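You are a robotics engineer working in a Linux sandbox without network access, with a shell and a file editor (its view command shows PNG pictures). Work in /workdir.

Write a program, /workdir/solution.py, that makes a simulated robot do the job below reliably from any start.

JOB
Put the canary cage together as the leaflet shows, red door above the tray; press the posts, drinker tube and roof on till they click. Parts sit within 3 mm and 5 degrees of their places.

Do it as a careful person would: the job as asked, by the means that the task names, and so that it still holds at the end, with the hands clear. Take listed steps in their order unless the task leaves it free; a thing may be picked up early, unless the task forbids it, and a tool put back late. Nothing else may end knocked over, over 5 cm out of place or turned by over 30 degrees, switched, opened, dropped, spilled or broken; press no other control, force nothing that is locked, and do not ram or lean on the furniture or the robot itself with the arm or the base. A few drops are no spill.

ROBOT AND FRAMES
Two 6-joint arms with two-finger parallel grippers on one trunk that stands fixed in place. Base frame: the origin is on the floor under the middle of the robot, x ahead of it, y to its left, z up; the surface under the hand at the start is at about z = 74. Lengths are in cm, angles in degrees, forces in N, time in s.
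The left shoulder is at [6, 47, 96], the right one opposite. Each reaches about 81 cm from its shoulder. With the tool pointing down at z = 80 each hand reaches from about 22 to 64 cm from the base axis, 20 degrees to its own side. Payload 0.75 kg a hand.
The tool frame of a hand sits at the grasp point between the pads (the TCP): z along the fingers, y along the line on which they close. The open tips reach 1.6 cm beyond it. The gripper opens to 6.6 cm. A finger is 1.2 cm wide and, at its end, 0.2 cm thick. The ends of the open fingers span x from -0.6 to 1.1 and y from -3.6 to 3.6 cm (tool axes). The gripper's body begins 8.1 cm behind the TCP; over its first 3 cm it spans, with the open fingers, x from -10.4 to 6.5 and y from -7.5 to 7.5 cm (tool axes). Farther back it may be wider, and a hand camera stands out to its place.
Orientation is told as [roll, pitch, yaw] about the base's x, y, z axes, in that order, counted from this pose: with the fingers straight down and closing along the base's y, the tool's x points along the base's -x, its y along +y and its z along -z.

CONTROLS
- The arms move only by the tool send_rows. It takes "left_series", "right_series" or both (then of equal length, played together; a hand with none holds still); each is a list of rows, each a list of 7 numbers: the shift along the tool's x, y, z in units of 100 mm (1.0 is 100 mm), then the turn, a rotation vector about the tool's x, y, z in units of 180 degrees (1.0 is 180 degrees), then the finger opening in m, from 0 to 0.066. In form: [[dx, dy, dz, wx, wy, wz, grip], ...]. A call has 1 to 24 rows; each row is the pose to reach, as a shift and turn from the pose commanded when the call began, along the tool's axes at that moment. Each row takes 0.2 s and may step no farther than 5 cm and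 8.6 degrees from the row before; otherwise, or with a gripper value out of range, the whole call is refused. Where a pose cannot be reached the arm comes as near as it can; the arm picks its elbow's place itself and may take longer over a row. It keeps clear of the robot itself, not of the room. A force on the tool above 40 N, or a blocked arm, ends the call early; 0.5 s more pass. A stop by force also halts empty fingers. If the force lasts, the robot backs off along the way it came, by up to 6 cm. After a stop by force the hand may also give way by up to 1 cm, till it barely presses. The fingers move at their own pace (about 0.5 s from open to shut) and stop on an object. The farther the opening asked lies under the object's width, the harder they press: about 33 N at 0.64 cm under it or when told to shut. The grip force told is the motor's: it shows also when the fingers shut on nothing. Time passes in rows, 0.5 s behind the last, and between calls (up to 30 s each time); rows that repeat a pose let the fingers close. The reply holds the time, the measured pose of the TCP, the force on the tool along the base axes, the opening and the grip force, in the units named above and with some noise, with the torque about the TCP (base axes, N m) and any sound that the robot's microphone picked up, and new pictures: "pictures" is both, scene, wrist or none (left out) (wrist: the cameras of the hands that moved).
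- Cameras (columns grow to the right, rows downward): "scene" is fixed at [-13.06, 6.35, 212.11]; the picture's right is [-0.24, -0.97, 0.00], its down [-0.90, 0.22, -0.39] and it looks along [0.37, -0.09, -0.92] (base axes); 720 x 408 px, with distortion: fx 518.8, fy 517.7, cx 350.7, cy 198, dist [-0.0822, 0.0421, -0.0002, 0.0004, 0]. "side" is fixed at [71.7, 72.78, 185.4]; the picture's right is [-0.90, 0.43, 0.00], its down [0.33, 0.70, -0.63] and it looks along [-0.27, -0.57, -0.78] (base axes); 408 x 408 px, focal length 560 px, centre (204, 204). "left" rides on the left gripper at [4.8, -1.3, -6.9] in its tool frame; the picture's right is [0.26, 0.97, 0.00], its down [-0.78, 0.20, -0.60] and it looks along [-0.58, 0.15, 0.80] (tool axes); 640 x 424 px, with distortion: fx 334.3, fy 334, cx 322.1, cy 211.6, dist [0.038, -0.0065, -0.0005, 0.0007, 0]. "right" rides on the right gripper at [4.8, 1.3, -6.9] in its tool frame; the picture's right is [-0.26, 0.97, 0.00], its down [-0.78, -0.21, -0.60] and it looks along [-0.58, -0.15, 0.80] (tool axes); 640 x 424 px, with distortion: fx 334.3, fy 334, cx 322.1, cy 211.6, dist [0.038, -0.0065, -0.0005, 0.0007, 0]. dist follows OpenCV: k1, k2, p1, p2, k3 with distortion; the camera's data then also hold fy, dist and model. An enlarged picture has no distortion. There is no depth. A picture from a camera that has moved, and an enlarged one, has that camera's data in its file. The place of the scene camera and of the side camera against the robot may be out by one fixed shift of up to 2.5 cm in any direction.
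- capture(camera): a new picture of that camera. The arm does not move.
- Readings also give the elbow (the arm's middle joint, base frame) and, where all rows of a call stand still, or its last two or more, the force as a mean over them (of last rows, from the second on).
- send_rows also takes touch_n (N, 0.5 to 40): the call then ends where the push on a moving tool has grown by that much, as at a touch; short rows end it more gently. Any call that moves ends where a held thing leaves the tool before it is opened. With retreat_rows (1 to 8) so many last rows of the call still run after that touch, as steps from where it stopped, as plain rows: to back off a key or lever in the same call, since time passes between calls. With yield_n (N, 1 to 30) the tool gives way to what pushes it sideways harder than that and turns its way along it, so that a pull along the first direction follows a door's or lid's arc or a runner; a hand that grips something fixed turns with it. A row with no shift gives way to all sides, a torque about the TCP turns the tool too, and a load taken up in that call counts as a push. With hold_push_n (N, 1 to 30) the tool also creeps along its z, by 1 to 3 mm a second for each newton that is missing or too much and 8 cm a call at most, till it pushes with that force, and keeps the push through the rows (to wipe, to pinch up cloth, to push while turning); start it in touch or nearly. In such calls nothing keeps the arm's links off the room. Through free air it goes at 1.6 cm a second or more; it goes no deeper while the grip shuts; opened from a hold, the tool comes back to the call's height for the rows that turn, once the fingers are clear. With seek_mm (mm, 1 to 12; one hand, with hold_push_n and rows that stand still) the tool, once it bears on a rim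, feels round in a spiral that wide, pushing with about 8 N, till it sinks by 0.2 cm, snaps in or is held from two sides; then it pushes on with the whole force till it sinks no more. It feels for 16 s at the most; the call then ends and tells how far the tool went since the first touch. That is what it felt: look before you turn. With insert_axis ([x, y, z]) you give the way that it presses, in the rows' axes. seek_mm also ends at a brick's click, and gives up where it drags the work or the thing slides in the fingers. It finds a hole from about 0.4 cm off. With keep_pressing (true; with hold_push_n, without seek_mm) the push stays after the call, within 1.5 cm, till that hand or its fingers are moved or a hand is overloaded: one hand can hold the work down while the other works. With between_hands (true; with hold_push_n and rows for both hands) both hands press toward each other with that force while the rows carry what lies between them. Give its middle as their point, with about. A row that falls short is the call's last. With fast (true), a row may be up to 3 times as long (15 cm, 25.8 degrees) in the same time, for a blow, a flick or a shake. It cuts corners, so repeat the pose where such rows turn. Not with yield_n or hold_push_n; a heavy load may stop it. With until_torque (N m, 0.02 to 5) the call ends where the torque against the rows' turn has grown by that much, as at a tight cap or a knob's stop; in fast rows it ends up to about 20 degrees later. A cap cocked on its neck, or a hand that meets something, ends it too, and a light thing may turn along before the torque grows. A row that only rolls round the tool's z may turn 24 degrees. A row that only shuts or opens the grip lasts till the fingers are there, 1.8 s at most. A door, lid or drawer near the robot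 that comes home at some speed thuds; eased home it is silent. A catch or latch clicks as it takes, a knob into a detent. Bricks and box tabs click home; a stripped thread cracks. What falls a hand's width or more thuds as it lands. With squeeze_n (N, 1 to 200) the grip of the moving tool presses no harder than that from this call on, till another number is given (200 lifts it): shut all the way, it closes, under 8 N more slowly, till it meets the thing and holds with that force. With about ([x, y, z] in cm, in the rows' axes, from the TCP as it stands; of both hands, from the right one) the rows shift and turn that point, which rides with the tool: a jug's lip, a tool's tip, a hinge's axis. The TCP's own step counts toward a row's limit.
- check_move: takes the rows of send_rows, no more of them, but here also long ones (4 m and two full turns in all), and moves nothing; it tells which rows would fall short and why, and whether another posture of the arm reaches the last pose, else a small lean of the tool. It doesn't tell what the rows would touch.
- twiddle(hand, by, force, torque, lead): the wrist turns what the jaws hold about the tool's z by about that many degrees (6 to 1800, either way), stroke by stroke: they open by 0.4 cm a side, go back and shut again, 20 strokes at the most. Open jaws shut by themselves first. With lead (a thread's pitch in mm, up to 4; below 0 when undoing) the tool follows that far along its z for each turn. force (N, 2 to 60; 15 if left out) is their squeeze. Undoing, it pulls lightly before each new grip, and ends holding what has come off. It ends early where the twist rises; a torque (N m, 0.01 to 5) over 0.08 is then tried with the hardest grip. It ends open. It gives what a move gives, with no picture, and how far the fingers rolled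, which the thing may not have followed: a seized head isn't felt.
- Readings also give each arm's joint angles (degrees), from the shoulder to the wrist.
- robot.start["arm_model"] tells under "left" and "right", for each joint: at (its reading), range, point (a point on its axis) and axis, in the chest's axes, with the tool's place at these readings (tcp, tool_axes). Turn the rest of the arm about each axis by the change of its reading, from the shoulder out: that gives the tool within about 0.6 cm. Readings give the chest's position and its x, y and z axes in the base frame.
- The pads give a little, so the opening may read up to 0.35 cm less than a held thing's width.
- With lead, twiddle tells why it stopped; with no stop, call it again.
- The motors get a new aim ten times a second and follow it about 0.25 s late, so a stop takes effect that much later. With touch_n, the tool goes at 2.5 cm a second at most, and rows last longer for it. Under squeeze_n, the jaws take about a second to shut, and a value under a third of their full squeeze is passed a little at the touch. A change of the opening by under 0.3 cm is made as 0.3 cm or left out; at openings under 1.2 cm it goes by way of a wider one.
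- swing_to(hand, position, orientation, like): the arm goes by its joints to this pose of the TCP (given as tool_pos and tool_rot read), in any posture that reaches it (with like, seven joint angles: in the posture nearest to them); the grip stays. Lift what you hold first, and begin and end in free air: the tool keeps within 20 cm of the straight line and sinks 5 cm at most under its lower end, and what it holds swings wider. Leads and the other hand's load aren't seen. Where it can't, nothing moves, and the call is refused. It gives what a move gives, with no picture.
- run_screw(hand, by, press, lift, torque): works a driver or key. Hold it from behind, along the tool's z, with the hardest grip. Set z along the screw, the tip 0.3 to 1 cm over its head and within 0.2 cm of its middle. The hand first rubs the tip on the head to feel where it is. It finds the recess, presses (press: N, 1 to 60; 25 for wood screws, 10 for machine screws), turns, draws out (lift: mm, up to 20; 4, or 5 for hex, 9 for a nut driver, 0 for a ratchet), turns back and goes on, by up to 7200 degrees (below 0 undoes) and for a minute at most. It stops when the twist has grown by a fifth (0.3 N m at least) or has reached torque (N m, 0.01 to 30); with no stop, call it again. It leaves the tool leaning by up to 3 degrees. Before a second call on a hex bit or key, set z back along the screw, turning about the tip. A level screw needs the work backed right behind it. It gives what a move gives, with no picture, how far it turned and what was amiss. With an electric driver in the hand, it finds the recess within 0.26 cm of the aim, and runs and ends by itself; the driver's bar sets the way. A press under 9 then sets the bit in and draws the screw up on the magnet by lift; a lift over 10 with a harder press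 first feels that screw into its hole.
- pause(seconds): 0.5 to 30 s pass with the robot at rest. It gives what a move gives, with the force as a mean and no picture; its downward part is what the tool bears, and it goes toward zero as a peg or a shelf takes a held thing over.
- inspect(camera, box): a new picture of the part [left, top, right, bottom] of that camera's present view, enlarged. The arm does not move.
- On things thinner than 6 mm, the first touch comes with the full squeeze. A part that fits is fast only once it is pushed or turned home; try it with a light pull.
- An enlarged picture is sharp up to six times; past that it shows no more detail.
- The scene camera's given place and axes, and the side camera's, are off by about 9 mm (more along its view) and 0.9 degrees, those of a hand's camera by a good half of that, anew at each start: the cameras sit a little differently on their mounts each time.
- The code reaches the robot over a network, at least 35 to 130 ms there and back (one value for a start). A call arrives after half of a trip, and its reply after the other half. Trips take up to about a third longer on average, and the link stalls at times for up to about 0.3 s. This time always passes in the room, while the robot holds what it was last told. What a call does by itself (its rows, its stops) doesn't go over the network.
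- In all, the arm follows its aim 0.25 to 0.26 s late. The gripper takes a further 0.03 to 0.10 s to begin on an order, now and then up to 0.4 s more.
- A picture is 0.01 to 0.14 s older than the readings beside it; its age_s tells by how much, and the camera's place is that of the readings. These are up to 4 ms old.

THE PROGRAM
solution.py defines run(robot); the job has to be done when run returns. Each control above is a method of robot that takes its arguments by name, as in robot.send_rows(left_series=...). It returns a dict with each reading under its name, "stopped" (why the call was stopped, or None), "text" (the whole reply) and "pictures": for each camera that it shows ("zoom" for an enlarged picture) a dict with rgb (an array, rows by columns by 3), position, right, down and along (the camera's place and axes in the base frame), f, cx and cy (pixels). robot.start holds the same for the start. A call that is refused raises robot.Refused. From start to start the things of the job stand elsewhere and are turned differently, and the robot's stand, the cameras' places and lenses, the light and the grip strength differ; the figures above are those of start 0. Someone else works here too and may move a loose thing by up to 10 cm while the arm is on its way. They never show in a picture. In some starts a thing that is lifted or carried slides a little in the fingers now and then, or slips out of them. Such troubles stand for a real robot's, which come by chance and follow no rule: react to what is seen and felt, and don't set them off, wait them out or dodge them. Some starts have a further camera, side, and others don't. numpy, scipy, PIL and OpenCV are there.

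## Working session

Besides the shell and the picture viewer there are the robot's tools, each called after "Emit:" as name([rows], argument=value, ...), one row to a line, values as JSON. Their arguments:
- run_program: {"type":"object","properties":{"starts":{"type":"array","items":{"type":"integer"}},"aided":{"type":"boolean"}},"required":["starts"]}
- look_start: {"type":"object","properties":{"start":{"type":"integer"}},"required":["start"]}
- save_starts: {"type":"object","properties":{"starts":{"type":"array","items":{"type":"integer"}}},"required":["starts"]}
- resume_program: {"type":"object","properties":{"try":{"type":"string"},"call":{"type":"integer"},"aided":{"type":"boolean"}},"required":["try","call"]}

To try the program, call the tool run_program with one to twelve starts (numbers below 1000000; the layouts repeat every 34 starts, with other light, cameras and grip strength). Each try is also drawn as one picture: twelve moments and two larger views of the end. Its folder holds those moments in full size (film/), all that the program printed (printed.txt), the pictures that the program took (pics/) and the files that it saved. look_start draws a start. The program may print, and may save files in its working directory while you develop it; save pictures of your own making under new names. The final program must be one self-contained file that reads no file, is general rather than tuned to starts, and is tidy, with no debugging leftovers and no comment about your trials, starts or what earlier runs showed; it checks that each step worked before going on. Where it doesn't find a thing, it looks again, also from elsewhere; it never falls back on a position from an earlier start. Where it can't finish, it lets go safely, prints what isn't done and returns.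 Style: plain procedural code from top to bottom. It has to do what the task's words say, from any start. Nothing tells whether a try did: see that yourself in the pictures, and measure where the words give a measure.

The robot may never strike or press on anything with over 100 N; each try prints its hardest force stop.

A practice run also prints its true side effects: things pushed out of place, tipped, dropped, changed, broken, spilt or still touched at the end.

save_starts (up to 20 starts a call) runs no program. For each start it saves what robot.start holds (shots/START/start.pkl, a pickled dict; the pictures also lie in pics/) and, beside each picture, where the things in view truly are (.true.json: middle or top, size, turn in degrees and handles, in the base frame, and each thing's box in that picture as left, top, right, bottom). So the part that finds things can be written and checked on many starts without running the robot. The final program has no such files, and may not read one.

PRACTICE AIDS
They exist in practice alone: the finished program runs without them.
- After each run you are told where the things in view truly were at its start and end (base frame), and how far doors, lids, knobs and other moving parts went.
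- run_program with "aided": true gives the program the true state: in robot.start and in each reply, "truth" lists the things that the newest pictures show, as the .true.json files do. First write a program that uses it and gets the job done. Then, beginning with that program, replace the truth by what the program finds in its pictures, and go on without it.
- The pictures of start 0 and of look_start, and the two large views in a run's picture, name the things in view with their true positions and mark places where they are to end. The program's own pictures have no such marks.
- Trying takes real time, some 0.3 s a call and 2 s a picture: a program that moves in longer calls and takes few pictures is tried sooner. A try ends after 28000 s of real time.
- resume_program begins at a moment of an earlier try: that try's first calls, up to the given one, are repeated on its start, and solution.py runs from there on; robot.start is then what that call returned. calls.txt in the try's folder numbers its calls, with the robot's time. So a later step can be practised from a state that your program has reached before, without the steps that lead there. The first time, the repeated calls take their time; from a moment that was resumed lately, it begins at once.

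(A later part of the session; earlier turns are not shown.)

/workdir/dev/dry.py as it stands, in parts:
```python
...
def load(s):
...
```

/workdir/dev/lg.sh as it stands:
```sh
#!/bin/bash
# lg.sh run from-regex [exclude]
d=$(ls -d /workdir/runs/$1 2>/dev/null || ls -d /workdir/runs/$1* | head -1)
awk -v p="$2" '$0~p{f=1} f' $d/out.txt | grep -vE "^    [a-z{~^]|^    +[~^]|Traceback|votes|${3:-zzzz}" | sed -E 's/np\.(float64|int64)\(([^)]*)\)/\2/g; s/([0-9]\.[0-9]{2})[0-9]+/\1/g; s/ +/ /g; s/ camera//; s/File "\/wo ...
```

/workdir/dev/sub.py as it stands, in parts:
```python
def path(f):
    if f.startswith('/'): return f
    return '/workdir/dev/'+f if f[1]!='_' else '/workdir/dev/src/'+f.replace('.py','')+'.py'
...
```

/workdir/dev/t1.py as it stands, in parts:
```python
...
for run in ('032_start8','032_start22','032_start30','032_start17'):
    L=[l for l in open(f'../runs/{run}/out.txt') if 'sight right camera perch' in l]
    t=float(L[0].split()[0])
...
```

```bash
cd /workdir/dev; ./lg.sh 034_start37 "held tray" "settle|errors" | head -60 | cut -c1-150; grep -h "left the tool" ../runs/*/out.txt | wc -l;  grep -H "has slipped" ../runs/*/out.txt | sed 's/..\/runs\///; s/\/out.txt//' | cut -c1-90 | grep -v "dv.Trouble" | head -30
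```

```text
 186.2 == checkpoint held tray cpu 54
 196.8 lead [ 0. -13.6 0.9] miss [ 0.3 0.07 -0.24] force [-2.3 5.6 1. ] width 0.22 ERR [-0.06 -0.53 -0.01] tilt 0
 196.8 sight left tray: share 0.90 d2 0.1 [ 0. 0. -0.03 0.12 -0.02 0. ]
 196.8 sight scene base: share 0.67 d2 0.9 [ 0.11 -0.15 0.04 -0.04 0. 0.09]
 196.8 sight scene tray: share 0.82 d2 2.2 [ 0.06 0.4 0.05 0.69 -0.16 -0.04]
 202.4 sight right base: share 0.78 d2 0.8 [-0.29 -0.03 0.02 -0.02 0.31 -0.34]
 202.4 sight right tray: share 0.58 d2 2.7 [-0.05 -0.08 -0.11 0.26 0.04 -0.15]
 204.5 sight right base: share 0.85 d2 1.2 [-0.05 -0.11 0.06 -0.19 0.29 0.08]
 204.5 sight right tray: share 0.70 d2 1.2 [-0.02 -0. 0.07 -0.55 0. -0.01]
 204.5 measure tray doubt 0.07 {'tray': [True, True, True], 'base': [True, True, True]}
 205.6 lead [ 0. -13.1 0.17] miss [ 0.16 -0.07 -0.14] force [-2.5 5.2 1.2] width 0.22 ERR [-0.15 -0.07 -0.01] tilt 1
 208.9 lead [ 0. -11. 0.15] miss [-0.28 -0.53 -0.43] force [-3.6 7.3 1.9] width 0.22 ERR [-0.14 0.88 -0.07] tilt 1
 210.7 lead [ 0. -8.2 -0.15] miss [-0.34 -0.38 -0.19] force [-3.6 7.9 3.5] width 0.22 ERR [-0.27 3.82 -0.05] tilt 1
 213.2 wider base: share 0.09 -> 0.09 d2 0
 213.2 sight scene base: share 0.09 d2 0.1 [-0.02 -0. 0.01 0. -0.01 0.16]
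 213.2 sight scene tray: share 0.79 d2 3.9 [-0.12 -0.47 0.12 0.18 -0.1 0.84]
 213.2 wider base: share 0.03 -> 0.53 d2 1
 213.2 sight right base: share 0.53 d2 31.8 [-0.96 3.9 -0.02 0.01 0.03 0.68]
 213.2 wider tray: share 0.25 -> 0.25 d2 11
 213.2 sight right tray: share 0.25 d2 10.6 [ 0.17 -0.19 0.18 -0.36 -0.14 0.03]
 219.6 sight left base: share 0.56 d2 7.9 [ 1.08 0.01 -0.55 -0.33 -0.99 -0.69]
 219.6 wider tray: share 0.14 -> 0.65 d2 10
 219.6 sight left tray: share 0.65 d2 28.1 [-0.16 -3.47 0.26 0.62 0.5 0.07]
 219.6 measure tray doubt 0.04 {'tray': [True, False, True], 'base': [False, True, True]}
 219.6 tray out 12.22 ERR [0.08 0.17 0.42] tilt 0
 219.6 == checkpoint trouble cpu 59
tray: the tray is not in its place; trying again
 227.9 wider base: share 0.31 -> 0.61 d2 38
 227.9 sight scene base: share 0.61 d2 2.1 [ 0.94 0.08 -0.12 -0.04 0.01 -0.08]
 227.9 sight scene roof: share 0.78 d2 0.5 [-0.03 -0.07 -0.13 0.01 0.01 -0.01]
 227.9 sight scene feeder 1: share 0.71 d2 0.4 [ 0.15 0.07 -0.29 0.03 -0.09 0.08]
 227.9 sight scene feeder 2: share 0.68 d2 0.5 [-0. 0.08 0.22 -0.08 0.02 0.05]
 227.9 sight scene foot: share 0.76 d2 0.5 [ 0.03 0.05 0.07 0.03 -0.04 -0.31]
 227.9 sight scene cuttlebone: share 0.81 d2 0.1 [ 0.02 0.01 0.06 0.05 -0.01 -0.02]
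 227.9 sight scene tube: share 0.75 d2 0.9 [-0.14 -0.55 -0.21 0. -0.03 0.01]
 227.9 plan tray {'cost': 1.45, 'hand': 'left', 'hold': 1.4, 'route': 0}
 234.4 sight left tray: share 0.69 d2 6.0 [-0.38 -0.3 -0.31 -0.74 0.39 -0.43]
 235.7 measure tray doubt 0.14 {'tray': []}
 235.7 sight left tray: share 0.63 d2 3.8 [-0.06 -0.08 -0.12 0.08 -0.16 -0.04]
 238.5 grip left tray width 0.61 of 0.60 off [ 0.02 0.1 0.09 -0.35 0.06 -0.04]
 239.7 sight left tray: share 0.67 d2 1.1 [-0.02 -0.07 -0.1 0.05 -0.43 0.34]
 239.7 plan tray {'cost': 0.0, 'hand': 'left', 'hold': 0.0, 'route': 0}
 239.7 == checkpoint held tray cpu 60
 241.7 lead [ 0. -13.6 0.9] miss [-0.04 -0.03 -0.15] force [-3. 3.9 1.6] width 0.61 ERR [-0.03 0.17 0.2 ] tilt 1
 241.7 sight left tray: share 0.66 d2 0.0 [ 0. -0.01 -0. -0. 0.02 0.02]
 241.7 sight scene base: share 0.72 d2 0.1 [ 0.03 -0.04 0.04 0.02 -0. 0.04]
 241.7 sight scene tray: share 0.84 d2 6.1 [-0.05 -0.24 -0.14 -0.29 -0.03 -0.52]
 241.7 sight right base: share 0.91 d2 1.4 [-0.01 0.19 0.18 0.05 0.14 -0.05]
 241.7 sight right tray: share 0.75 d2 2.0 [-0.08 0. -0.14 -0.23 0.28 -0.12]
 246.0 sight right base: share 0.80 d2 2.0 [-0.16 -0.23 0.01 -0.24 0.2 0. ]
 246.0 sight right tray: share 0.78 d2 1.7 [-0.02 -0.03 -0.09 -0.21 -0.16 -0.01]
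 246.0 measure tray doubt 0.06 {'tray': [True, True, True], 'base': [True, True, True]}
 247.2 lead [ 0. -13.1 0.17] miss [-0.22 -0.1 -0.07] force [-3.9 5. 1.1] width 0.61 ERR [-0.23 0.01 0.01] tilt 0
 249.7 lead [ 0. -11. 0.15] miss [ 0.08 -0.05 -0.02] force [-4.3 6.6 0.4] width 0.61 ERR [-0.17 0.05 -0.05] tilt 1
 251.2 lead [ 0. -8.2 -0.15] miss [-0.08 -0.12 0.16] force [-4.3 7.7 2.1] width 0.61 ERR [-0.09 -0.01 -0.08] tilt 1
 254.0 sight right base: share 0.96 d2 0.4 [ 0. 0.09 0.01 -0.02 0. 0.04]
 254.0 sight right tray: share 0.65 d2 5.5 [ 0.05 0.38 0.13 -0.7 -0.26 0.24]
 254.0 measure tray doubt 0.04 {'tray': [True], 'base': [True]}
 254.0 tray out 7.86 ERR [-0.09 0.45 0.18] tilt 3
 254.0 == checkpoint s3 cpu 64
7
027_start0:tray: the tray has slipped out of the fingers; trying again
027_start15:clip panel: the clip panel has slipped out of the fingers; trying again
027_start18:tray: the tray has slipped out of the fingers; trying again
027_start18:cage site: the base has slipped out of the fingers; trying again
027_start25:clip panel: the clip panel has slipped out of the fingers; trying again
031_start27:clip panel: the clip panel has slipped out of the fingers; trying again
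032_start1:tray: the base has slipped out of the fingers; trying again
032_start11:perch: the perch has slipped out of the fingers; trying again
032_start17:feeder: the feeder has slipped out of the fingers; trying again
032_start17:roof: the roof has slipped out of the fingers; trying again
032_start19:grille: the grille has slipped out of the fingers; trying again
032_start19:perch: the perch has slipped out of the fingers; trying again
```

```bash
cd /workdir/dev; for r in 027_start15 027_start25 031_start27 027_start0 027_start18; do echo "== $r"; grep -n -B7 -A3 "has slipped" ../runs/$r/out.txt | grep -vE "sight|votes|measure|settle|plan" | sed -E 's/np\.(float64|int64)\(([^)]*)\)/\2/g; s/([0-9]\.[0-9]{2})[0-9]+/\1/g; s/ +/ /g; s/chest axes[^s]*//' | cut -c1-170 | head -14; done; python - <<'E'
import pickle,glob
for r in ('027_start15','027_start25','031_start27'):
    F=sorted(glob.glob(f'/workdir/runs/{r}/cp/*.pkl'));k=[i for i,f in enumerate(F) if 'trouble' in f and pickle.load(open(f,'rb'))['things']['clip panel']['parent'] in('left','right')]
    for f in (F[k[0]],F[min(k[0]+1,len(F)-1)]):
        D=pickle.load(open(f,'rb'));print(r,f.split('/')[-1],[(t['centre'],t['yaw'],t.get('tilt')) for t in D['truth'] if t['name']=='clip panel'])
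E
```

```text
== 027_start15
340- 536.8 grip left clip panel width 0.97 of 0.85 off [-0.05 -0.07 -0.12 0.24 -0.15 0.04]
342- 542.1 == checkpoint trouble cpu 185
343:clip panel: the clip panel has slipped out of the fingers; trying again
== 027_start25
380- 611.6 grip left clip panel width 1.12 of 0.85 off [ 0.1 0.06 0.05 0.07 0. -0.31]
382- 616.8 == checkpoint trouble cpu 185
383:clip panel: the clip panel has slipped out of the fingers; trying again
== 031_start27
406- 688.4 grip left clip panel width 0.33 of 0.40 off [ 0.11 0.04 -0.04 -0.19 0.15 0.15]
409- 689.7 == checkpoint held clip panel cpu 263
411- 694.1 == checkpoint trouble cpu 264
412:clip panel: the clip panel has slipped out of the fingers; trying again
== 027_start0
165- 305.8 grip left tray width 0.18 of 0.30 off [0.11 0.08 0.05 0.08 0.16 0.22]
168- 307.1 == checkpoint held tray cpu 131
170- 316.2 == checkpoint trouble cpu 132
171:tray: the tray has slipped out of the fingers; trying again
== 027_start18
122- 216.8 grip left tray width 0.59 of 0.60 off [ 0.05 0.05 0. 0.04 -0.09 -0.11]
124- 220.3 == checkpoint trouble cpu 100
125:tray: the tray has slipped out of the fingers; trying again
--
199- 338.0 grip left base width 2.15 of 2.20 off [ 0.01 -0.07 0.04 -0.16 -0.04 -0.11]
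203- 344.5 == checkpoint trouble cpu 137
204:cage site: the base has slipped out of the fingers; trying again
027_start15 00542.1_trouble.pkl [([70.2, 15.3, 75.5], 91.0, 80)]
027_start15 00559.0_trouble.pkl [([70.2, 15.3, 75.5], 91.0, 80)]
027_start25 00616.8_trouble.pkl [([75.6, 17.0, 75.4], 81.0, 81)]
027_start25 00647.6_trouble.pkl [([75.6, 17.0, 75.4], 81.0, 81)]
031_start27 00694.1_trouble.pkl [([53.1, 21.3, 81.5], 72.0, 5)]
031_start27 00763.4_trouble.pkl [([53.1, 21.3, 81.5], 72.0, 5)]
```

```bash
cd /workdir/dev; for r in 032_start17 032_start30 032_start22; do echo "== $r"; grep -E "centre (foot|feeder)|seated\? (foot|feeder)|hung|STEP (1[789]|2)[0-9]* " ../runs/$r/out.txt | sed -E 's/np\.(float64|int64)\(([^)]*)\)/\2/g; s/([0-9]\.[0-9]{2})[0-9]+/\1/g; s/ +/ /g' | cut -c1-140; done; python - <<'E'
import pickle,glob,sys
sys.path.insert(0,'.')
import fin,numpy as np
for r in ('032_start17','032_start30','032_start22'):
  for s in range(18,24):
    D=pickle.load(open(glob.glob(f'/workdir/runs/{r}/cp/*_s{s}.pkl')[0],'rb'));tr=D['truth']
    b=[t for t in tr if t['name']=='cage base']
    if not b: continue
    b=b[0];a=np.radians(b['yaw']);R=np.array([[np.cos(a),-np.sin(a),0],[np.sin(a),np.cos(a),0],[0,0,1]])
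    print(r,s,b['yaw'],[np.round((np.array(t['centre'])-[*b['centre'][:2],0])@R,2).tolist() for t in tr if t['name'] in('seed feeder','drinker foot') and t['centre'][2]>80])
E
```

```text
== 032_start17
 121.2 STEP 2 tray
 946.0 STEP 17 foot
 992.6 hung True [ 0.01 0.03 -0.09] ERR [ 0.11 -0.03 -0.09] tilt 0
 992.6 centre foot -0.06 ERR [0.05 0.01 0.01] tilt 0
 999.0 seated? foot [True] off 0.27 [-0.05 0.19 -0.12 2.39 -0.11 0.09] ERR [ 0.05 0.03 -0.08] tilt 2
 999.0 STEP 18 feeder
1084.0 hung True [-0.1 0.1 -0.04] ERR [ 0.16 0.09 -0.03] tilt 1
1084.0 centre feeder 2 -0.09 ERR [ 0.16 0.09 -0.03] tilt 1
1086.5 centre feeder 2 -0.07 ERR [ 0.08 0.07 -0.04] tilt 0
1087.2 centre feeder 2 -0.06 ERR [ 0.08 0.06 -0.04] tilt 0
1088.0 centre feeder 2 0.00 ERR [ 0.15 0.1 -0.03] tilt 0
1090.5 seated? feeder 2 [True] off 0.31 [ 0.02 0.21 -0.14 2.25 0.01 0.12] ERR [ 0.08 0.11 -0.14] tilt 2
1090.5 STEP 19 feeder
1130.5 hung True [-0.03 0.26 -0.35] ERR [-0.25 0.02 -0.25] tilt 0
1130.5 centre feeder 1 -0.03 ERR [-0.25 0.02 -0.25] tilt 0
1135.6 seated? feeder 1 [True] off 0.21 [-0.02 0.1 -0.11 1.43 -0.36 -0.26] ERR [-0.1 0.09 -0.12] tilt 1
1135.6 STEP 20 tube
1179.3 centre foot -0.27 ERR [0.06 0.01 0.12] tilt 2
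1181.9 centre foot -0.20 ERR [0.03 0.07 0.09] tilt 2
1182.6 centre foot -0.20 ERR [0.03 0.07 0.09] tilt 2
1183.4 centre foot -0.19 ERR [0.04 0.07 0.09] tilt 2
1187.1 STEP 21 roof
1267.1 STEP 22 finish
== 032_start30
 109.9 STEP 2 tray
 972.2 STEP 17 foot
1007.0 hung True [0.02 0. 0.01] ERR [-0.08 -0.08 -0. ] tilt 0
1007.0 centre foot 0.02 ERR [-0.08 -0.08 -0. ] tilt 0
1017.2 seated? foot [True] off 0.21 [ 0.06 0.15 -0.07 2.53 -0.1 -0.07] ERR [-0.02 -0.01 -0.03] tilt 2
1017.2 STEP 18 feeder
1064.9 hung True [-0.11 0.06 -0.04] ERR [ 0.12 0.04 -0.05] tilt 0
1064.9 centre feeder 2 -0.10 ERR [ 0.12 0.04 -0.05] tilt 0
1067.2 centre feeder 2 -0.13 ERR [ 0.1 0.06 -0.05] tilt 0
1068.0 centre feeder 2 -0.14 ERR [ 0.1 -0.03 -0.04] tilt 0
1068.8 centre feeder 2 -0.13 ERR [ 0.09 -0.04 -0.04] tilt 0
1072.5 seated? feeder 2 [True] off 0.30 [-0.22 0.11 -0.11 1.75 0.34 0.23] ERR [ 0.11 0.04 -0.1 ] tilt 1
1072.5 STEP 19 feeder
1102.8 hung True [-0.02 0.08 0.15] ERR [-0.03 -0.13 -0.05] tilt 1
1102.8 centre feeder 1 -0.03 ERR [-0.03 -0.13 -0.05] tilt 1
1107.1 seated? feeder 1 [True] off 0.25 [-0.04 0.14 -0.15 1.55 0.01 -0.07] ERR [-0.03 -0.17 -0.16] tilt 2
1107.1 STEP 20 tube
1151.3 centre foot 0.02 ERR [-0.06 -0.13 -0.12] tilt 3
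1158.5 STEP 21 roof
1210.5 STEP 22 finish
== 032_start22
 128.7 STEP 2 tray
 924.8 STEP 17 foot
 990.2 hung True [-0.13 0.03 0.06] ERR [-0.05 -0.15 0.05] tilt 1
 990.2 centre foot -0.14 ERR [-0.05 -0.15 0.05] tilt 1
 995.1 centre foot -0.03 ERR [-0.04 -0.13 -0.08] tilt 1
 997.6 seated? foot [True] off 0.25 [ 0.09 0.18 -0.09 1.6 -0.41 0.26] ERR [ 0.06 0.04 -0.06] tilt 2
 997.6 STEP 18 feeder
1046.1 hung True [-0.01 0.12 -0.04] ERR [ 0.15 0.08 -0.02] tilt 1
1046.1 centre feeder 2 0.01 ERR [ 0.15 0.08 -0.02] tilt 1
1050.8 seated? feeder 2 [True] off 0.34 [-0.03 0.22 -0.14 2.07 0.44 0.57] ERR [ 0.09 0.1 -0.16] tilt 2
1050.8 STEP 19 feeder
1094.5 hung True [0.01 0.14 0.12] ERR [-0.1 -0.03 0.03] tilt 0
1094.5 centre feeder 1 0.02 ERR [-0.1 -0.03 0.03] tilt 0
1099.1 seated? feeder 1 [True] off 0.28 [ 0.02 0.21 -0.1 2.01 -0.18 -0.31] ERR [-0.09 -0.01 -0.09] tilt 2
1099.1 STEP 20 tube
1142.1 centre foot -0.02 ERR [ 0.08 -0.04 -0.02] tilt 2
1146.9 STEP 21 roof
1200.9 STEP 22 finish
032_start17 18 -90.0 [[7.1, -6.6, 82.8]]
032_start17 19 -89.0 [[-11.4, -0.0, 81.9], [6.98, -6.72, 82.8]]
032_start17 20 -89.0 [[11.5, -0.1, 81.9], [-11.4, -0.0, 81.9], [6.98, -6.72, 82.8]]
032_start17 21 -90.0 [[11.5, 0.1, 81.9], [-11.4, -0.2, 81.9], [7.0, -6.7, 82.8]]
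032_start17 22 -89.0 [[11.5, -0.2, 81.9], [-11.4, -0.0, 81.9], [6.88, -6.82, 82.8]]
032_start17 23 -89.0 [[11.5, -0.2, 81.9], [-11.4, -0.0, 81.9], [6.88, -6.82, 82.8]]
032_start30 18 -90.0 [[7.2, -6.7, 82.8]]
032_start30 19 -90.0 [[-11.5, 0.3, 81.9], [7.2, -6.7, 82.8]]
032_start30 20 -90.0 [[-11.5, 0.3, 81.9], [11.4, -0.0, 81.9], [7.2, -6.7, 82.8]]
032_start30 21 -90.0 [[-11.4, 0.3, 81.9], [11.5, -0.0, 81.9], [7.2, -6.7, 82.8]]
032_start30 22 -90.0 [[-11.4, 0.3, 81.9], [11.4, -0.1, 81.9], [7.2, -6.8, 82.8]]
032_start30 23 -90.0 [[-11.4, 0.3, 81.9], [11.4, -0.1, 81.9], [7.2, -6.8, 82.8]]
032_start22 18 -90.0 [[7.2, -6.6, 82.8]]
032_start22 19 -90.0 [[-11.4, -0.1, 81.9], [7.2, -6.7, 82.8]]
032_start22 20 -90.0 [[11.4, 0.1, 81.9], [-11.4, -0.1, 81.9], [7.2, -6.7, 82.8]]
032_start22 21 -90.0 [[11.4, 0.1, 81.9], [-11.4, -0.1, 81.9], [7.2, -6.7, 82.8]]
032_start22 22 -89.0 [[11.4, 0.0, 81.9], [-11.4, 0.2, 81.9], [7.08, -6.82, 82.8]]
032_start22 23 -89.0 [[11.4, 0.0, 81.9], [-11.4, 0.2, 81.9], [7.08, -6.82, 82.8]]
```

```bash
cd /workdir/dev; ls; wc -l src/*; cat stub.py; cat ../solution.py | head -20
```

```text
__pycache__
armdata.pkl
armov.py
build.py
built.py
cp.py
d1.txt
d2.txt
d22.txt
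dall.sh
dall.txt
dfrom.py
drops.json
dry
dry.py
dry_a.txt
dry_b.txt
dv.py
e.py
e1.py
e2.py
e3.py
e4.py
e5.py
ev.py
exp.py
fd.pkl
fin.py
hv.py
kin0.py
lay
lg.sh
lib0.py
lie.py
ln.sh
low.py
m.py
m_cuttle.py
m_feeder.py
m_fing.py
m_foot.py
m_grille.py
m_panel.py
m_perch.py
m_post.py
m_rack.py
m_roof.py
m_tray.py
m_tube.py
mont.py
o.png
o1.png
o1.txt
o2.png
o2.txt
ortho.py
ortho0.png
ortho1.png
ov
ovs.py
p.out
p.prof
plan.py
plot.py
pv.py
rot.py
scenes0.png
scenes1.png
scenes2.png
scenes3.png
scenes4.png
scenes5.png
src
src_bak_0045
src_bak_0150
src_bak_2040
stub.py
sub.py
sv
sv.py
sv.txt
t.py
t1.py
t2.py
ts.py
vw.py
wb.py
why.py
   246 src/a_geom.py
   145 src/b_shapes.py
   208 src/c_vision.py
    87 src/d_arm.py
   124 src/e_belief.py
   276 src/f_motion.py
   219 src/g_look.py
   278 src/h_survey.py
   308 src/i_plan.py
   184 src/j_hands.py
   210 src/k_sites.py
   319 src/l_seat.py
   161 src/m_run.py
  2765 total
import sys
sys.path.insert(0, '/workdir/dev')
from dv import *
def run(robot):
    dev_run(robot, 99)
import sys
sys.path.insert(0, '/workdir/dev')
from dv import *
def run(robot):
    dev_run(robot, 99)
```

```bash
cd /workdir/dev; cat src/j_hands.py
```

```text
# ---------------------------------------------------------------- taking up, passing on and putting down

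def centre_of(name):
    return apply(pose_of(name), middle_of(SHAPES[kind_of(name)]))


def size_of(name):
    return radius_of(SHAPES[kind_of(name)]) + 1.5


def glance(camera, name, least=0.45, wary=False):
    return sight(take_picture(camera, centre_of(name), size_of(name)), name, least, wary=wary)


def go_to(hand, pose):
    q = joints_for(hand, pose)
    if q is None:
        raise Trouble(f"a place is out of the {hand} arm's reach")
    travel(hand, q)


def find_again(name, hand):
    """Seeks a thing that doesn't show: from where the hand stands, and else all over the table.

    If it turns up in its old place, it only shows faintly from here, and less is asked of the next looks."""
    rack = things[name]["parent"]
    sought = rack if rack in RACKED and not glance(hand, rack) else name
    before = pose_of(name)
    forget(sought)
    if not spot([take_picture(hand)], sought, pose_of(sought)[:3, 3], 13):
        find(sought)
    if gap(before, pose_of(name))[0] < 1.5:
        state.faint.add(name)


def approach(hand, name, grasp, width):
    """Brings the open hand before a part and makes sure of where that is. False if the plan no longer fits."""
    pose, room = pose_of(name), close_room(hand, centre_of(name), name)
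    opening = next((w for w in (width + 2.2, width + 1.7) if w < 6.6 and way_cost(hand, [pose @ grasp], w, room) < 1), width + 1.2)
    off = inv(pose) @ way_off(hand, pose @ grasp, opening, room)[1]
    far = blend(grasp, off, 1.8)
    reserve(hand, pose @ np.array([far, grasp]))
    arms[hand]["grip"] = min(opening, 6.6)
    go_to(hand, pose @ (far if way_cost(hand, [pose @ far], opening, room) < 1 else off))
    seen = glance(hand, name)
    if gap(pose, pose_of(name))[1] > 30:
        return False, off
    if not seen:
        unsettle(name)
    spots = [(pose_of(name) @ grasp)[:3, 3]]
    axes = np.diag([0.7, 1, 0.7]) @ (pose_of(name) @ grasp)[:3, :3].T
    slide(hand, pose_of(name) @ off)
    movers = [OTHER[hand]] if arms[OTHER[hand]]["holds"] is None else []
    looks = measure([name], hand, spots, size_of(name), 0.16, movers, axes, 3)[name]
    seen = any(looks) or seen and glance(hand, name, 0.3) is not False
    if not seen and holder_of(name) is None:
        find_again(name, hand)
    elif not seen:
        raise Astray(name)
    room = close_room(hand, centre_of(name), name)
    return gap(pose, pose_of(name))[0] < 1.5 and gap(pose, pose_of(name))[1] < 12 and seen \
        and way_cost(hand, [pose_of(name) @ grasp], width + 1.0, {**room, "tight": 0}) < np.inf, off


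def grip(hand, name, grasp, width):
    """Shuts the fingers on a part; their pads centre it and turn it to their faces."""
    off = untwist(inv(pose_of(hand)) @ pose_of(name) @ grasp)
    set_grip(hand, 0, 2)
    log("grip", hand, name, "width %.2f of %.2f" % (arms[hand]["width"], width), "off", off * [1, 1, 1, 57, 57, 57])
    if not max(width - 0.6, 0.35 * width) < arms[hand]["width"] < width + 0.45:
        set_grip(hand, width + 1.2)
        return False
    cov = spread((0.15, 0.06, 0.15), (0.7, 2, 0.7), grasp) + spread(0, (0, 0, 4 * (name in ("foot", "cuttlebone"))))
    put_thing(name, hand, twist(off * [1, 0, 1, 0, 1, 0]) @ inv(grasp), cov)
    arms[hand].update(holds=name, span=width)
    return True


def let_go(hand, name):
    """Opens the fingers and draws the hand back from a part."""
    arm, room = arms[hand], {**close_room(hand, pose_of(hand)[:3, 3], name), "tight": -0.3}
    opening = next((w for w in (arm["span"] + 1.6, arm["span"] + 1.1) if way_cost(hand, [pose_of(hand)], w, room) < 1), arm["span"] + 0.7)
    set_grip(hand, opening, 2)
    arm["holds"] = None
    slide(hand, way_off(hand, pose_of(hand), opening, room)[1], 1.2, free=False)
    arm["needs"] = []


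def take_hold(hand, name, grasp, width):
    """Grips a part where it is. False if that has to be planned anew."""
    ready, off = approach(hand, name, grasp, width)
    if not ready:
        return False
    settle(hand, pose_of(name) @ off, 0.25)
    slide(hand, pose_of(name) @ grasp, 1.2)
    settle(hand, pose_of(name) @ grasp, 0.15, tries=2)
    if grip(hand, name, grasp, width):
        return True
    slide(hand, pose_of(name) @ off)
    unsettle(name)
    return False


def pick(hand, name, grasp, width):
    """Takes a part up, or from the other hand. False if that has to be planned anew."""
    giver = things[name]["parent"]
    if not take_hold(hand, name, grasp, width):
        return False
    if giver in HANDS:
        let_go(giver, name)
    else:
        if giver in things:
            loosen(giver, (0.1, 0.1, 0), (0, 0, 0.4))
        slide(hand, lift_of(name, pose_of(name)) @ inv(things[name]["pose"]), 1.0, free=False)
    arms[hand]["needs"] = []
    glance(hand, name)
    return True


def put_down(hand, name, pose):
    """Sets the held part on the table."""
    back = inv(things[name]["pose"])
    reserve(hand, [lift_of(name, pose) @ back, pose @ back])
    go_to(hand, lift_of(name, pose) @ back)
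    slide(hand, shift(z=0.6) @ pose @ back)
    slide(hand, shift(z=-0.25) @ pose @ back, 0.3, free=False)
    rest = max(rests_of(kind_of(name)), key=lambda rest: rest[2, :3] @ pose[2, :3])
    put_thing(name, None, shift(*(pose_of(name) - pose)[:2, 3]) @ pose, spread((0.4, 0.4, 0.04), (0.15, 0.15, 3), inv(rest)))
    let_go(hand, name)
    if glance(hand, name) is False and not glance("scene", name):
        find_again(name, hand)


def fetch(name, routes, against="base"):
    """Gets a part into a hand so that it can go along one of the routes, and gives the hand and that route.

    Without routes, the part is only set aside."""
    stops = 0
    for _ in range(9):
        plan = plan_for(name, None if routes is None else pose_of(against) @ routes,
                        9.0 + 8 * stops + 3 * (holder_of(name) is not None))
        log("plan", name, {k: np.round(v[:3, 3], 1) if k == "stop" else round(float(v[0]), 1) if "hold" in k else v for k, v in plan.items()})
        if plan["cost"] == np.inf:
            raise OutOfReach(name)
        hand = plan["hand"]
        if holder_of(name) != hand:
            pick(hand, name, *plan["hold"][1:])
        elif "stop" not in plan:
            return hand, routes[plan["route"]]
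        elif plan["stop"][2, 3] < TABLE + 10:
            put_down(hand, name, plan["stop"])
            if routes is None:
                return None
            stops += 1
        else:
            park(OTHER[hand])
            go_to(hand, plan["stop"] @ plan["hold"][1])
            stops += pick(OTHER[hand], name, *plan["new hold"][1:])
    raise Trouble(f"the {kind_of(name)} could not be taken up")


def lay_down(hand):
    """Lowers what a hand holds, just as it is, over a bare spot of the table and lets go of it there."""
    name, load = arms[hand]["holds"], load_of(hand)
    low = apply(DOWN, np.vstack([load, hand_shape(6.6)["corners"]]))[:, 2].min()
    for spot in sorted(bare_spots(name), key=lambda spot: norm(spot - (35, 0.6 * SHOULDER[hand][1], TABLE))):
        tool = shift(*spot + (0, 0, 0.1 - low)) @ DOWN
        if way_cost(hand, [tool, shift(z=4) @ tool], 6.6, close_room(hand, spot, name)) < 1:
            go_to(hand, shift(z=4) @ tool)
            slide(hand, tool, 0.5, free=False)
            lose(name)
            return let_go(hand, name)
    raise Trouble(f"there is no room to put the {kind_of(name)} down")


def empty_hands():
    for hand in HANDS:
        if arms[hand]["holds"] and not has_lost(hand):
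            try:
                set_aside(arms[hand]["holds"])
            except OutOfReach:
                lay_down(hand)
```

```bash
cd /workdir/dev; cat src/l_seat.py
```

```text
# ---------------------------------------------------------------- seating a part
# A job names a part, its hand, its seat on a host (mostly the base) and the ground, which is the host or what the
# host sits on. A step is a pose against that seat.

# The points of a part that have to meet their place, how much each axis of the seat matters, and how closely (cm).
FITS = {"grille": ([(x, y, 0) for x in (-8.9, 8.9) for y in (-5.1, 5.1)], (1, 1, 0.5), 0.13),
        "tray": ([(-8.3, 7.4, 0.7), (8.3, 7.4, 0.7)], (0.8, 0.3, 1), 0.1), "post": ([(0, 0, -1.7)], (1, 1, 0.4), 0.06),
        "clip panel": ([(-9.5, 0, 0), (9.5, 0, 0)], (1, 1, 0.3), 0.1), "door panel": ([(-9.5, 0, 0), (9.5, 0, 0)], (1, 1, 0.3), 0.1),
        "end panel": ([(-5.5, 0, 0), (5.5, 0, 0)], (1, 1, 0.3), 0.1), "perch": ([(0, -5.6, 0), (0, 5.6, 0)], (0.6, 1, 0.4), 0.1),
        "cuttlebone": ([(0, 0, -3.5)], (0.6, 1, 0.4), 0.1), "foot": ([(0, 2.1, 1.6), (0, 3.8, 3)], (1, 1, 0.6), 0.08),
        "feeder": ([(-1.6, 1.7, 3), (1.6, 1.7, 3)], (1, 1, 0.5), 0.09), "tube": ([(0, 0, 0)], (1, 1, 0.4), 0.06),
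        "roof": ([(x, y, 0) for x in (-10, 10) for y in (-6, 6)], (1, 1, 0.4), 0.08)}


def seat_of(job):
    return pose_of(job.host) @ job.seat


def tool_for(job, step):
    return seat_of(job) @ step @ job.twin @ inv(things[job.name]["pose"])


def step_of(job):
    return inv(seat_of(job)) @ pose_of(job.name) @ inv(job.twin)


def lead(job, step, pace=1.0, free=False):
    """Takes the part to a step. Gives how far from it the part's tips stay, along the seat's axes."""
    if not slide(job.hand, tool_for(job, step), pace, free=free):
        raise Trouble(f"the {job.kind} was stopped")
    tips = FITS[job.kind][0]
    miss = (apply(step_of(job), tips) - apply(step, tips)).mean(0)
    log("  lead", step[:3, 3], "miss", miss, "force", arms[job.hand]["force"], "width", arms[job.hand]["width"], true_error(job.name))
    return miss


def see_held(job):
    """Sees how the held part lies against its host, and gives whether it showed."""
    tips, weights, tolerance = FITS[job.kind]
    spots = apply(pose_of(job.name) @ inv(job.twin), tips)
    radius = norm(spots - spots.mean(0), axis=1).max() * 0.7 + 5
    axes = np.diag(weights) @ seat_of(job)[:3, :3].T
    seen = measure([job.name, job.host, job.ground], job.host, spots, radius, tolerance, [OTHER[job.hand]], axes, 5)
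    for name in (job.name, job.ground):
        if seen[name].count(False) > 1 and True not in seen[name]:
            raise Astray(name)
    return True in seen[job.name]


def line_up(job, step):
    """Brings the held part closely to a step."""
    tips, weights, tolerance = FITS[job.kind]
    glance(job.hand, job.name)
    see_held(job)
    lead(job, step, free=True)
    settle(job.hand, tool_for(job, step), 1.2 * tolerance, apply(things[job.name]["pose"] @ inv(job.twin), tips),
           np.diag(weights) @ seat_of(job)[:3, :3].T)


def clicked():
    return "snap" in state.heard or "click" in state.heard


def press_home(job):
    """Presses the part straight down, harder each time, till it clicks; what slides in the fingers is followed up."""
    for _ in range(2):
        aside = np.zeros(3)
        for force in (14, 21, 27, 33):
            path = line_to(job.hand, tool_for(job, shift(*aside)), 0.4)
            give = give_for(job.hand, np.array([0, 0, -force]), seat_of(job)[:3, 3])
            done = follow(job.hand, path + path[-1:] * 2, False, give, 2)
            log("  press", force, step_of(job)[:3, 3], "force", arms[job.hand]["force"], state.heard)
            aside[:2] = np.clip(aside[:2] - 0.6 * apply(step_of(job), FITS[job.kind][0]).mean(0)[:2], -0.3, 0.3)
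            if clicked() and (job.kind != "roof" or force > 30) or not done:
                break
        follow(job.hand, [joints_now(job.hand)] * 2, False)
        if clicked():
            return
        loosen(job.name, 0.4, 3)
        see_held(job)
    raise Trouble(f"the {job.kind} does not click")


def enter(job, above, inside):
    """Lines the part up over an opening and lowers it in; where it meets the rim, it goes up and looks again."""
    for _ in range(4):
        line_up(job, above)
        if lead(job, inside, 0.3)[2] < 0.45 or job.kind == "post" and clicked():
            return
        lead(job, shift(z=0.5) @ above)
        loosen(job.name, 0.15, 1.5)
        loosen(job.ground, (0.15, 0.15, 0), (0, 0, 0.6))
    raise Trouble(f"the {job.kind} does not go in")


def lay_grille(job):
    """The grille goes down tilted, one corner first and into the base's corner; the walls then guide its edges."""
    enter(job, job.way[1], job.way[2])
    loosen("base", (0.3, 0.3, 0), (0, 0, 1))
    lead(job, shift(*step_of(job)[:2, 3], -0.1), 0.4)


def start_tray(job):
    lead(job, shift(0, -13.6, 0.9), free=True)
    line_up(job, shift(0, -13.1, 0.17))
    lead(job, shift(0, -11, 0.15), 0.4)
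    lead(job, shift(0, -8.2, -0.15), 0.6)


def push(name, ways):
    """Pushes a part with shut fingers along the best of some ways, and draws the hand back."""
    _, hand, way = best_push(name, ways)
    if hand is None:
        raise Trouble(f"the {name} can't be pushed home")
    way = inv(pose_of("base")) @ way
    reserve(hand, pose_of("base") @ way)
    arms[hand]["grip"] = 0.0
    go_to(hand, pose_of("base") @ way[0])
    sight(take_picture(hand), "base")
    slide(hand, pose_of("base") @ way[1], 1.0)
    measure(["base"], hand, [(pose_of("base") @ way[2])[:3, 3]], 12, 0.12, (), pose_of("base")[:3, 1:3].T, 2)
    settle(hand, pose_of("base") @ way[1], 0.15, tries=2)
    slide(hand, pose_of("base") @ way[2], 0.5, free=False)
    log("pushed", name, (inv(pose_of("base")) @ pose_of(hand) - way[2])[:3, 3], arms[hand]["force"])
    for back in ((0, -1.2, 0.4), (0, -2.5, 5)):
        slide(hand, pose_of("base") @ shift(*back) @ way[2], 1.0, free=False)
    arms[hand]["needs"] = []
    loosen("base", (0.3, 0.4, 0), (0, 0, 1.5))


def tray_out():
    """Sees how far the tray stands out of its place: about where it is thought to be, or else all along its slot."""
    home = SEATS["tray"][0]
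    for pose, within in ((things["tray"]["pose"], 0.8), (home @ shift(y=-4), 3)):
        put_thing("tray", "base", pose, spread((0.1, within, 0.06), 0.4))
        knob, along = apply(pose_of("tray"), [(0, -6.4, 1)]), pose_of("base")[:3, 1:2].T
        if True in measure(["tray", "base"], "base", knob, 10 + within, 0.07, HANDS, along)["tray"]:
            log("tray out", home[1, 3] - things["tray"]["pose"][1, 3], true_error("tray"))
            return home[1, 3] - things["tray"]["pose"][1, 3]
    raise Astray("tray")


def close_tray():
    """Pushes the tray in by its knob, till the base gives way a little, and looks whether it is home."""
    for _ in range(4):
        out = tray_out()
        if out < 0.17:
            return
        push("tray", tray_pushes(pose_of("base"), out))
        put_thing("tray", "base", SEATS["tray"][0], spread(0.2, 0.4))
    raise Trouble("the tray is not home")


def right_cuttlebone():
    """The cuttlebone is let go leaning; a push on its top, as far as the wires, stands it upright."""
    push("cuttlebone", pushes(pose_of("base"), [(0, 1.8, 21), (0, 3, 14.9), (0, 5, 14.9)]))


def set_post(job):
    enter(job, shift(z=2.1), shift(z=0.8))
    if not clicked():
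        press_home(job)


def slide_panel(job):
    """Slides a panel down between its posts. Where it stops short, it binds or has slid in the fingers."""
    enter(job, shift(z=15.6), shift(z=12.8))
    for depth in (0.2, 0.5, 0.8):
        high = lead(job, shift(z=-depth), 1.0)[2] - depth
        if high < 0.25:
            return
        lead(job, shift(z=high + 1))
        loosen(job.name, (0.4, 0.05, 0.4), (0.5, 2, 0.5), inv(things[job.name]["pose"]))
        glance(job.hand, job.name)
    raise Trouble(f"the {job.kind} does not slide down")


def lower_into_cage(job):
    line_up(job, job.way[0])
    for step in job.way[1:-2]:
        lead(job, step, 1.0, free=True)
    line_up(job, job.way[-2])
    lead(job, job.way[-1], 0.4)


def centre(hand, name, seat):
    """Moves a held part that hangs in a window sideways, to the window's middle."""
    axis = (pose_of("base") @ seat)[:3, 0]
    measure([name, "base"], "base", [centre_of(name)], 7, 0.05, [OTHER[hand]], axis[None], 3)
    for _ in range(4):
        off = (centre_of(name) - (pose_of("base") @ seat)[:3, 3]) @ axis
        log("  centre", name, "%.2f" % off, true_error(name))
        if abs(off) < 0.06:
            return
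        slide(hand, shift(*-off * axis) @ pose_of(hand), 0.3, free=False)


def hang(job):
    """The part goes in till it meets the panel, and down along it. A look shows whether its hook is behind the sill."""
    tips = FITS[job.kind][0]
    for more in (0.25, 0.35, 0.5):
        line_up(job, job.way[0])
        lead(job, shift(y=more) @ job.way[1], 0.4)
        lead(job, shift(0, more - 0.1, 0.05), 0.3)
        loosen(job.name, 0.12, (4, 1, 2), shift(*middle_of(SHAPES[job.kind])))
        loosen("base", (more, more, 0), (0, 0, 1))
        seen = see_held(job)
        miss = (apply(step_of(job), tips) - tips).mean(0)
        log("  hung", seen, miss, true_error(job.name))
        if seen and miss[1] > -0.35 and miss[2] < 0.45:
            return centre(job.hand, job.name, job.seat)
        withdraw(job)
    raise Trouble(f"the {job.kind} does not hook on")


def press_tube(job):
    """The press shifts the foot in its window, so the tube then brings it back to the middle."""
    enter(job, shift(z=1.2), shift(z=0.3))
    press_home(job)
    put_thing("foot", job.hand, inv(pose_of(job.hand)) @ pose_of("foot"), spread(0.2, 2))
    try:
        slide(job.hand, shift(z=0.3) @ pose_of(job.hand), 0.3, free=False)
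        centre(job.hand, "foot", SEATS["foot"][0])
    finally:
        put_thing("foot", "base", SEATS["foot"][0], spread(0.2, 2))


def press_roof(job):
    enter(job, shift(z=1.5), shift(z=0.4))
    press_home(job)


SEATING = {"grille": lay_grille, "tray": start_tray, "post": set_post, "clip panel": slide_panel, "door panel": slide_panel,
           "end panel": slide_panel, "perch": lower_into_cage, "cuttlebone": lower_into_cage, "foot": hang, "feeder": hang,
           "tube": press_tube, "roof": press_roof}


def is_seated(job):
    """Looks whether a part that has been let go sits in its place; if it seems not to, takes a closer look."""
    corners = SHAPES[job.kind]["corners"]
    for tolerance in (0.16, 0.08):
        spots = apply(pose_of(job.name), [corners.min(0), corners.max(0)])
        seen = measure([job.name, job.host, "base"], job.host, spots, size_of(job.name) + 1, tolerance, HANDS)[job.name]
        off = norm(apply(step_of(job), corners) - corners, axis=1).max()
        log("seated?", job.name, seen, "off %.2f" % off, untwist(step_of(job)) * [1, 1, 1, 57, 57, 57], true_error(job.name))
        if True in seen and off < 0.6:
            return True
        loosen(job.name, 0.4, 3, shift(*middle_of(SHAPES[job.kind])))
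    return False


def withdraw(job):
    """Takes the held part back from where it is to the start of its way."""
    for step in job.way[::-1]:
        if norm(step[:3, 3]) > norm(step_of(job)[:3, 3]) + 0.3:
            slide(job.hand, tool_for(job, step), 1.0, free=False)


def bring(name, host, seat, ways):
    """Fetches a part and takes it to the start of one of the ways to its seat. Gives the job."""
    routes = routes_to(kind_of(name), seat, ways)
    begun = [np.less(gap(pose_of(host) @ route[-1], pose_of(name)), (4, 20)).all() for route in routes]
    hand, route = fetch(name, routes[begun] if any(begun) else routes, host)
    twin = inv(seat @ ways[0][-1]) @ route[-1]
    job = SimpleNamespace(name=name, kind=kind_of(name), hand=hand, host=host, ground=things[host]["parent"] or host,
                          seat=seat, twin=twin, way=inv(seat) @ route @ inv(twin))
    checkpoint("held " + name)
    reserve(hand, [tool_for(job, step) for step in job.way])
    if any(begun):
        withdraw(job)
    go_to(hand, tool_for(job, job.way[0]))
    return job


def place(job, seating):
    """Seats the held part and lets go of it; after a mishap, the part is drawn back instead."""
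    loosen(job.ground, (0.05, 0.05, 0), (0, 0, 0.2))
    sight(take_picture(job.hand), job.ground)
    state.heard = ""
    try:
        seating(job)
    except Trouble:
        if not has_lost(job.hand):
            withdraw(job)
        raise
    loosen(job.ground, (0.15, 0.15, 0), (0, 0, 0.6))
    last = job.way[-1] if job.kind == "tray" else shift()
    put_thing(job.name, job.host, job.seat @ last @ job.twin, spread(0.25, 2, shift(*middle_of(SHAPES[job.kind]))))
    let_go(job.hand, job.name)


def fit(name, seat):
    """Puts a part in its place on the cage. A click shows that it is home, or else a look."""
    kind = kind_of(name)
    job = bring(name, "foot" if kind == "tube" else "base", seat, WAYS[kind])
    place(job, SEATING[kind])
    if kind == "cuttlebone":
        right_cuttlebone()
    if not (tray_out() < 10.5 if kind == "tray" else kind in ("post", "tube", "roof") or is_seated(job)):
        raise Trouble(f"the {kind} is not in its place")
    state.seated[name] = seat @ job.twin
    if kind == "post" or "panel" in kind:
        things["base"]["shape"] = SHAPES["base"] = combine(SHAPES["base"], SHAPES[kind], seat @ job.twin)
        forget(name)


def set_aside(name):
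    """Puts a part out of the way. The cuttlebone easily topples on the table, so it goes into the perch rack's holder."""
    if name == "cuttlebone":
        try:
            job = bring(name, "perch rack", HOLDER, WAYS["post"])
        except OutOfReach:
            return fetch(name, None)
        place(job, lambda job: enter(job, shift(z=2.7), shift()))
        loosen(name, 0, (5, 0, 0), shift(z=-2))
        return glance(job.hand, name)
    return fetch(name, None)
```

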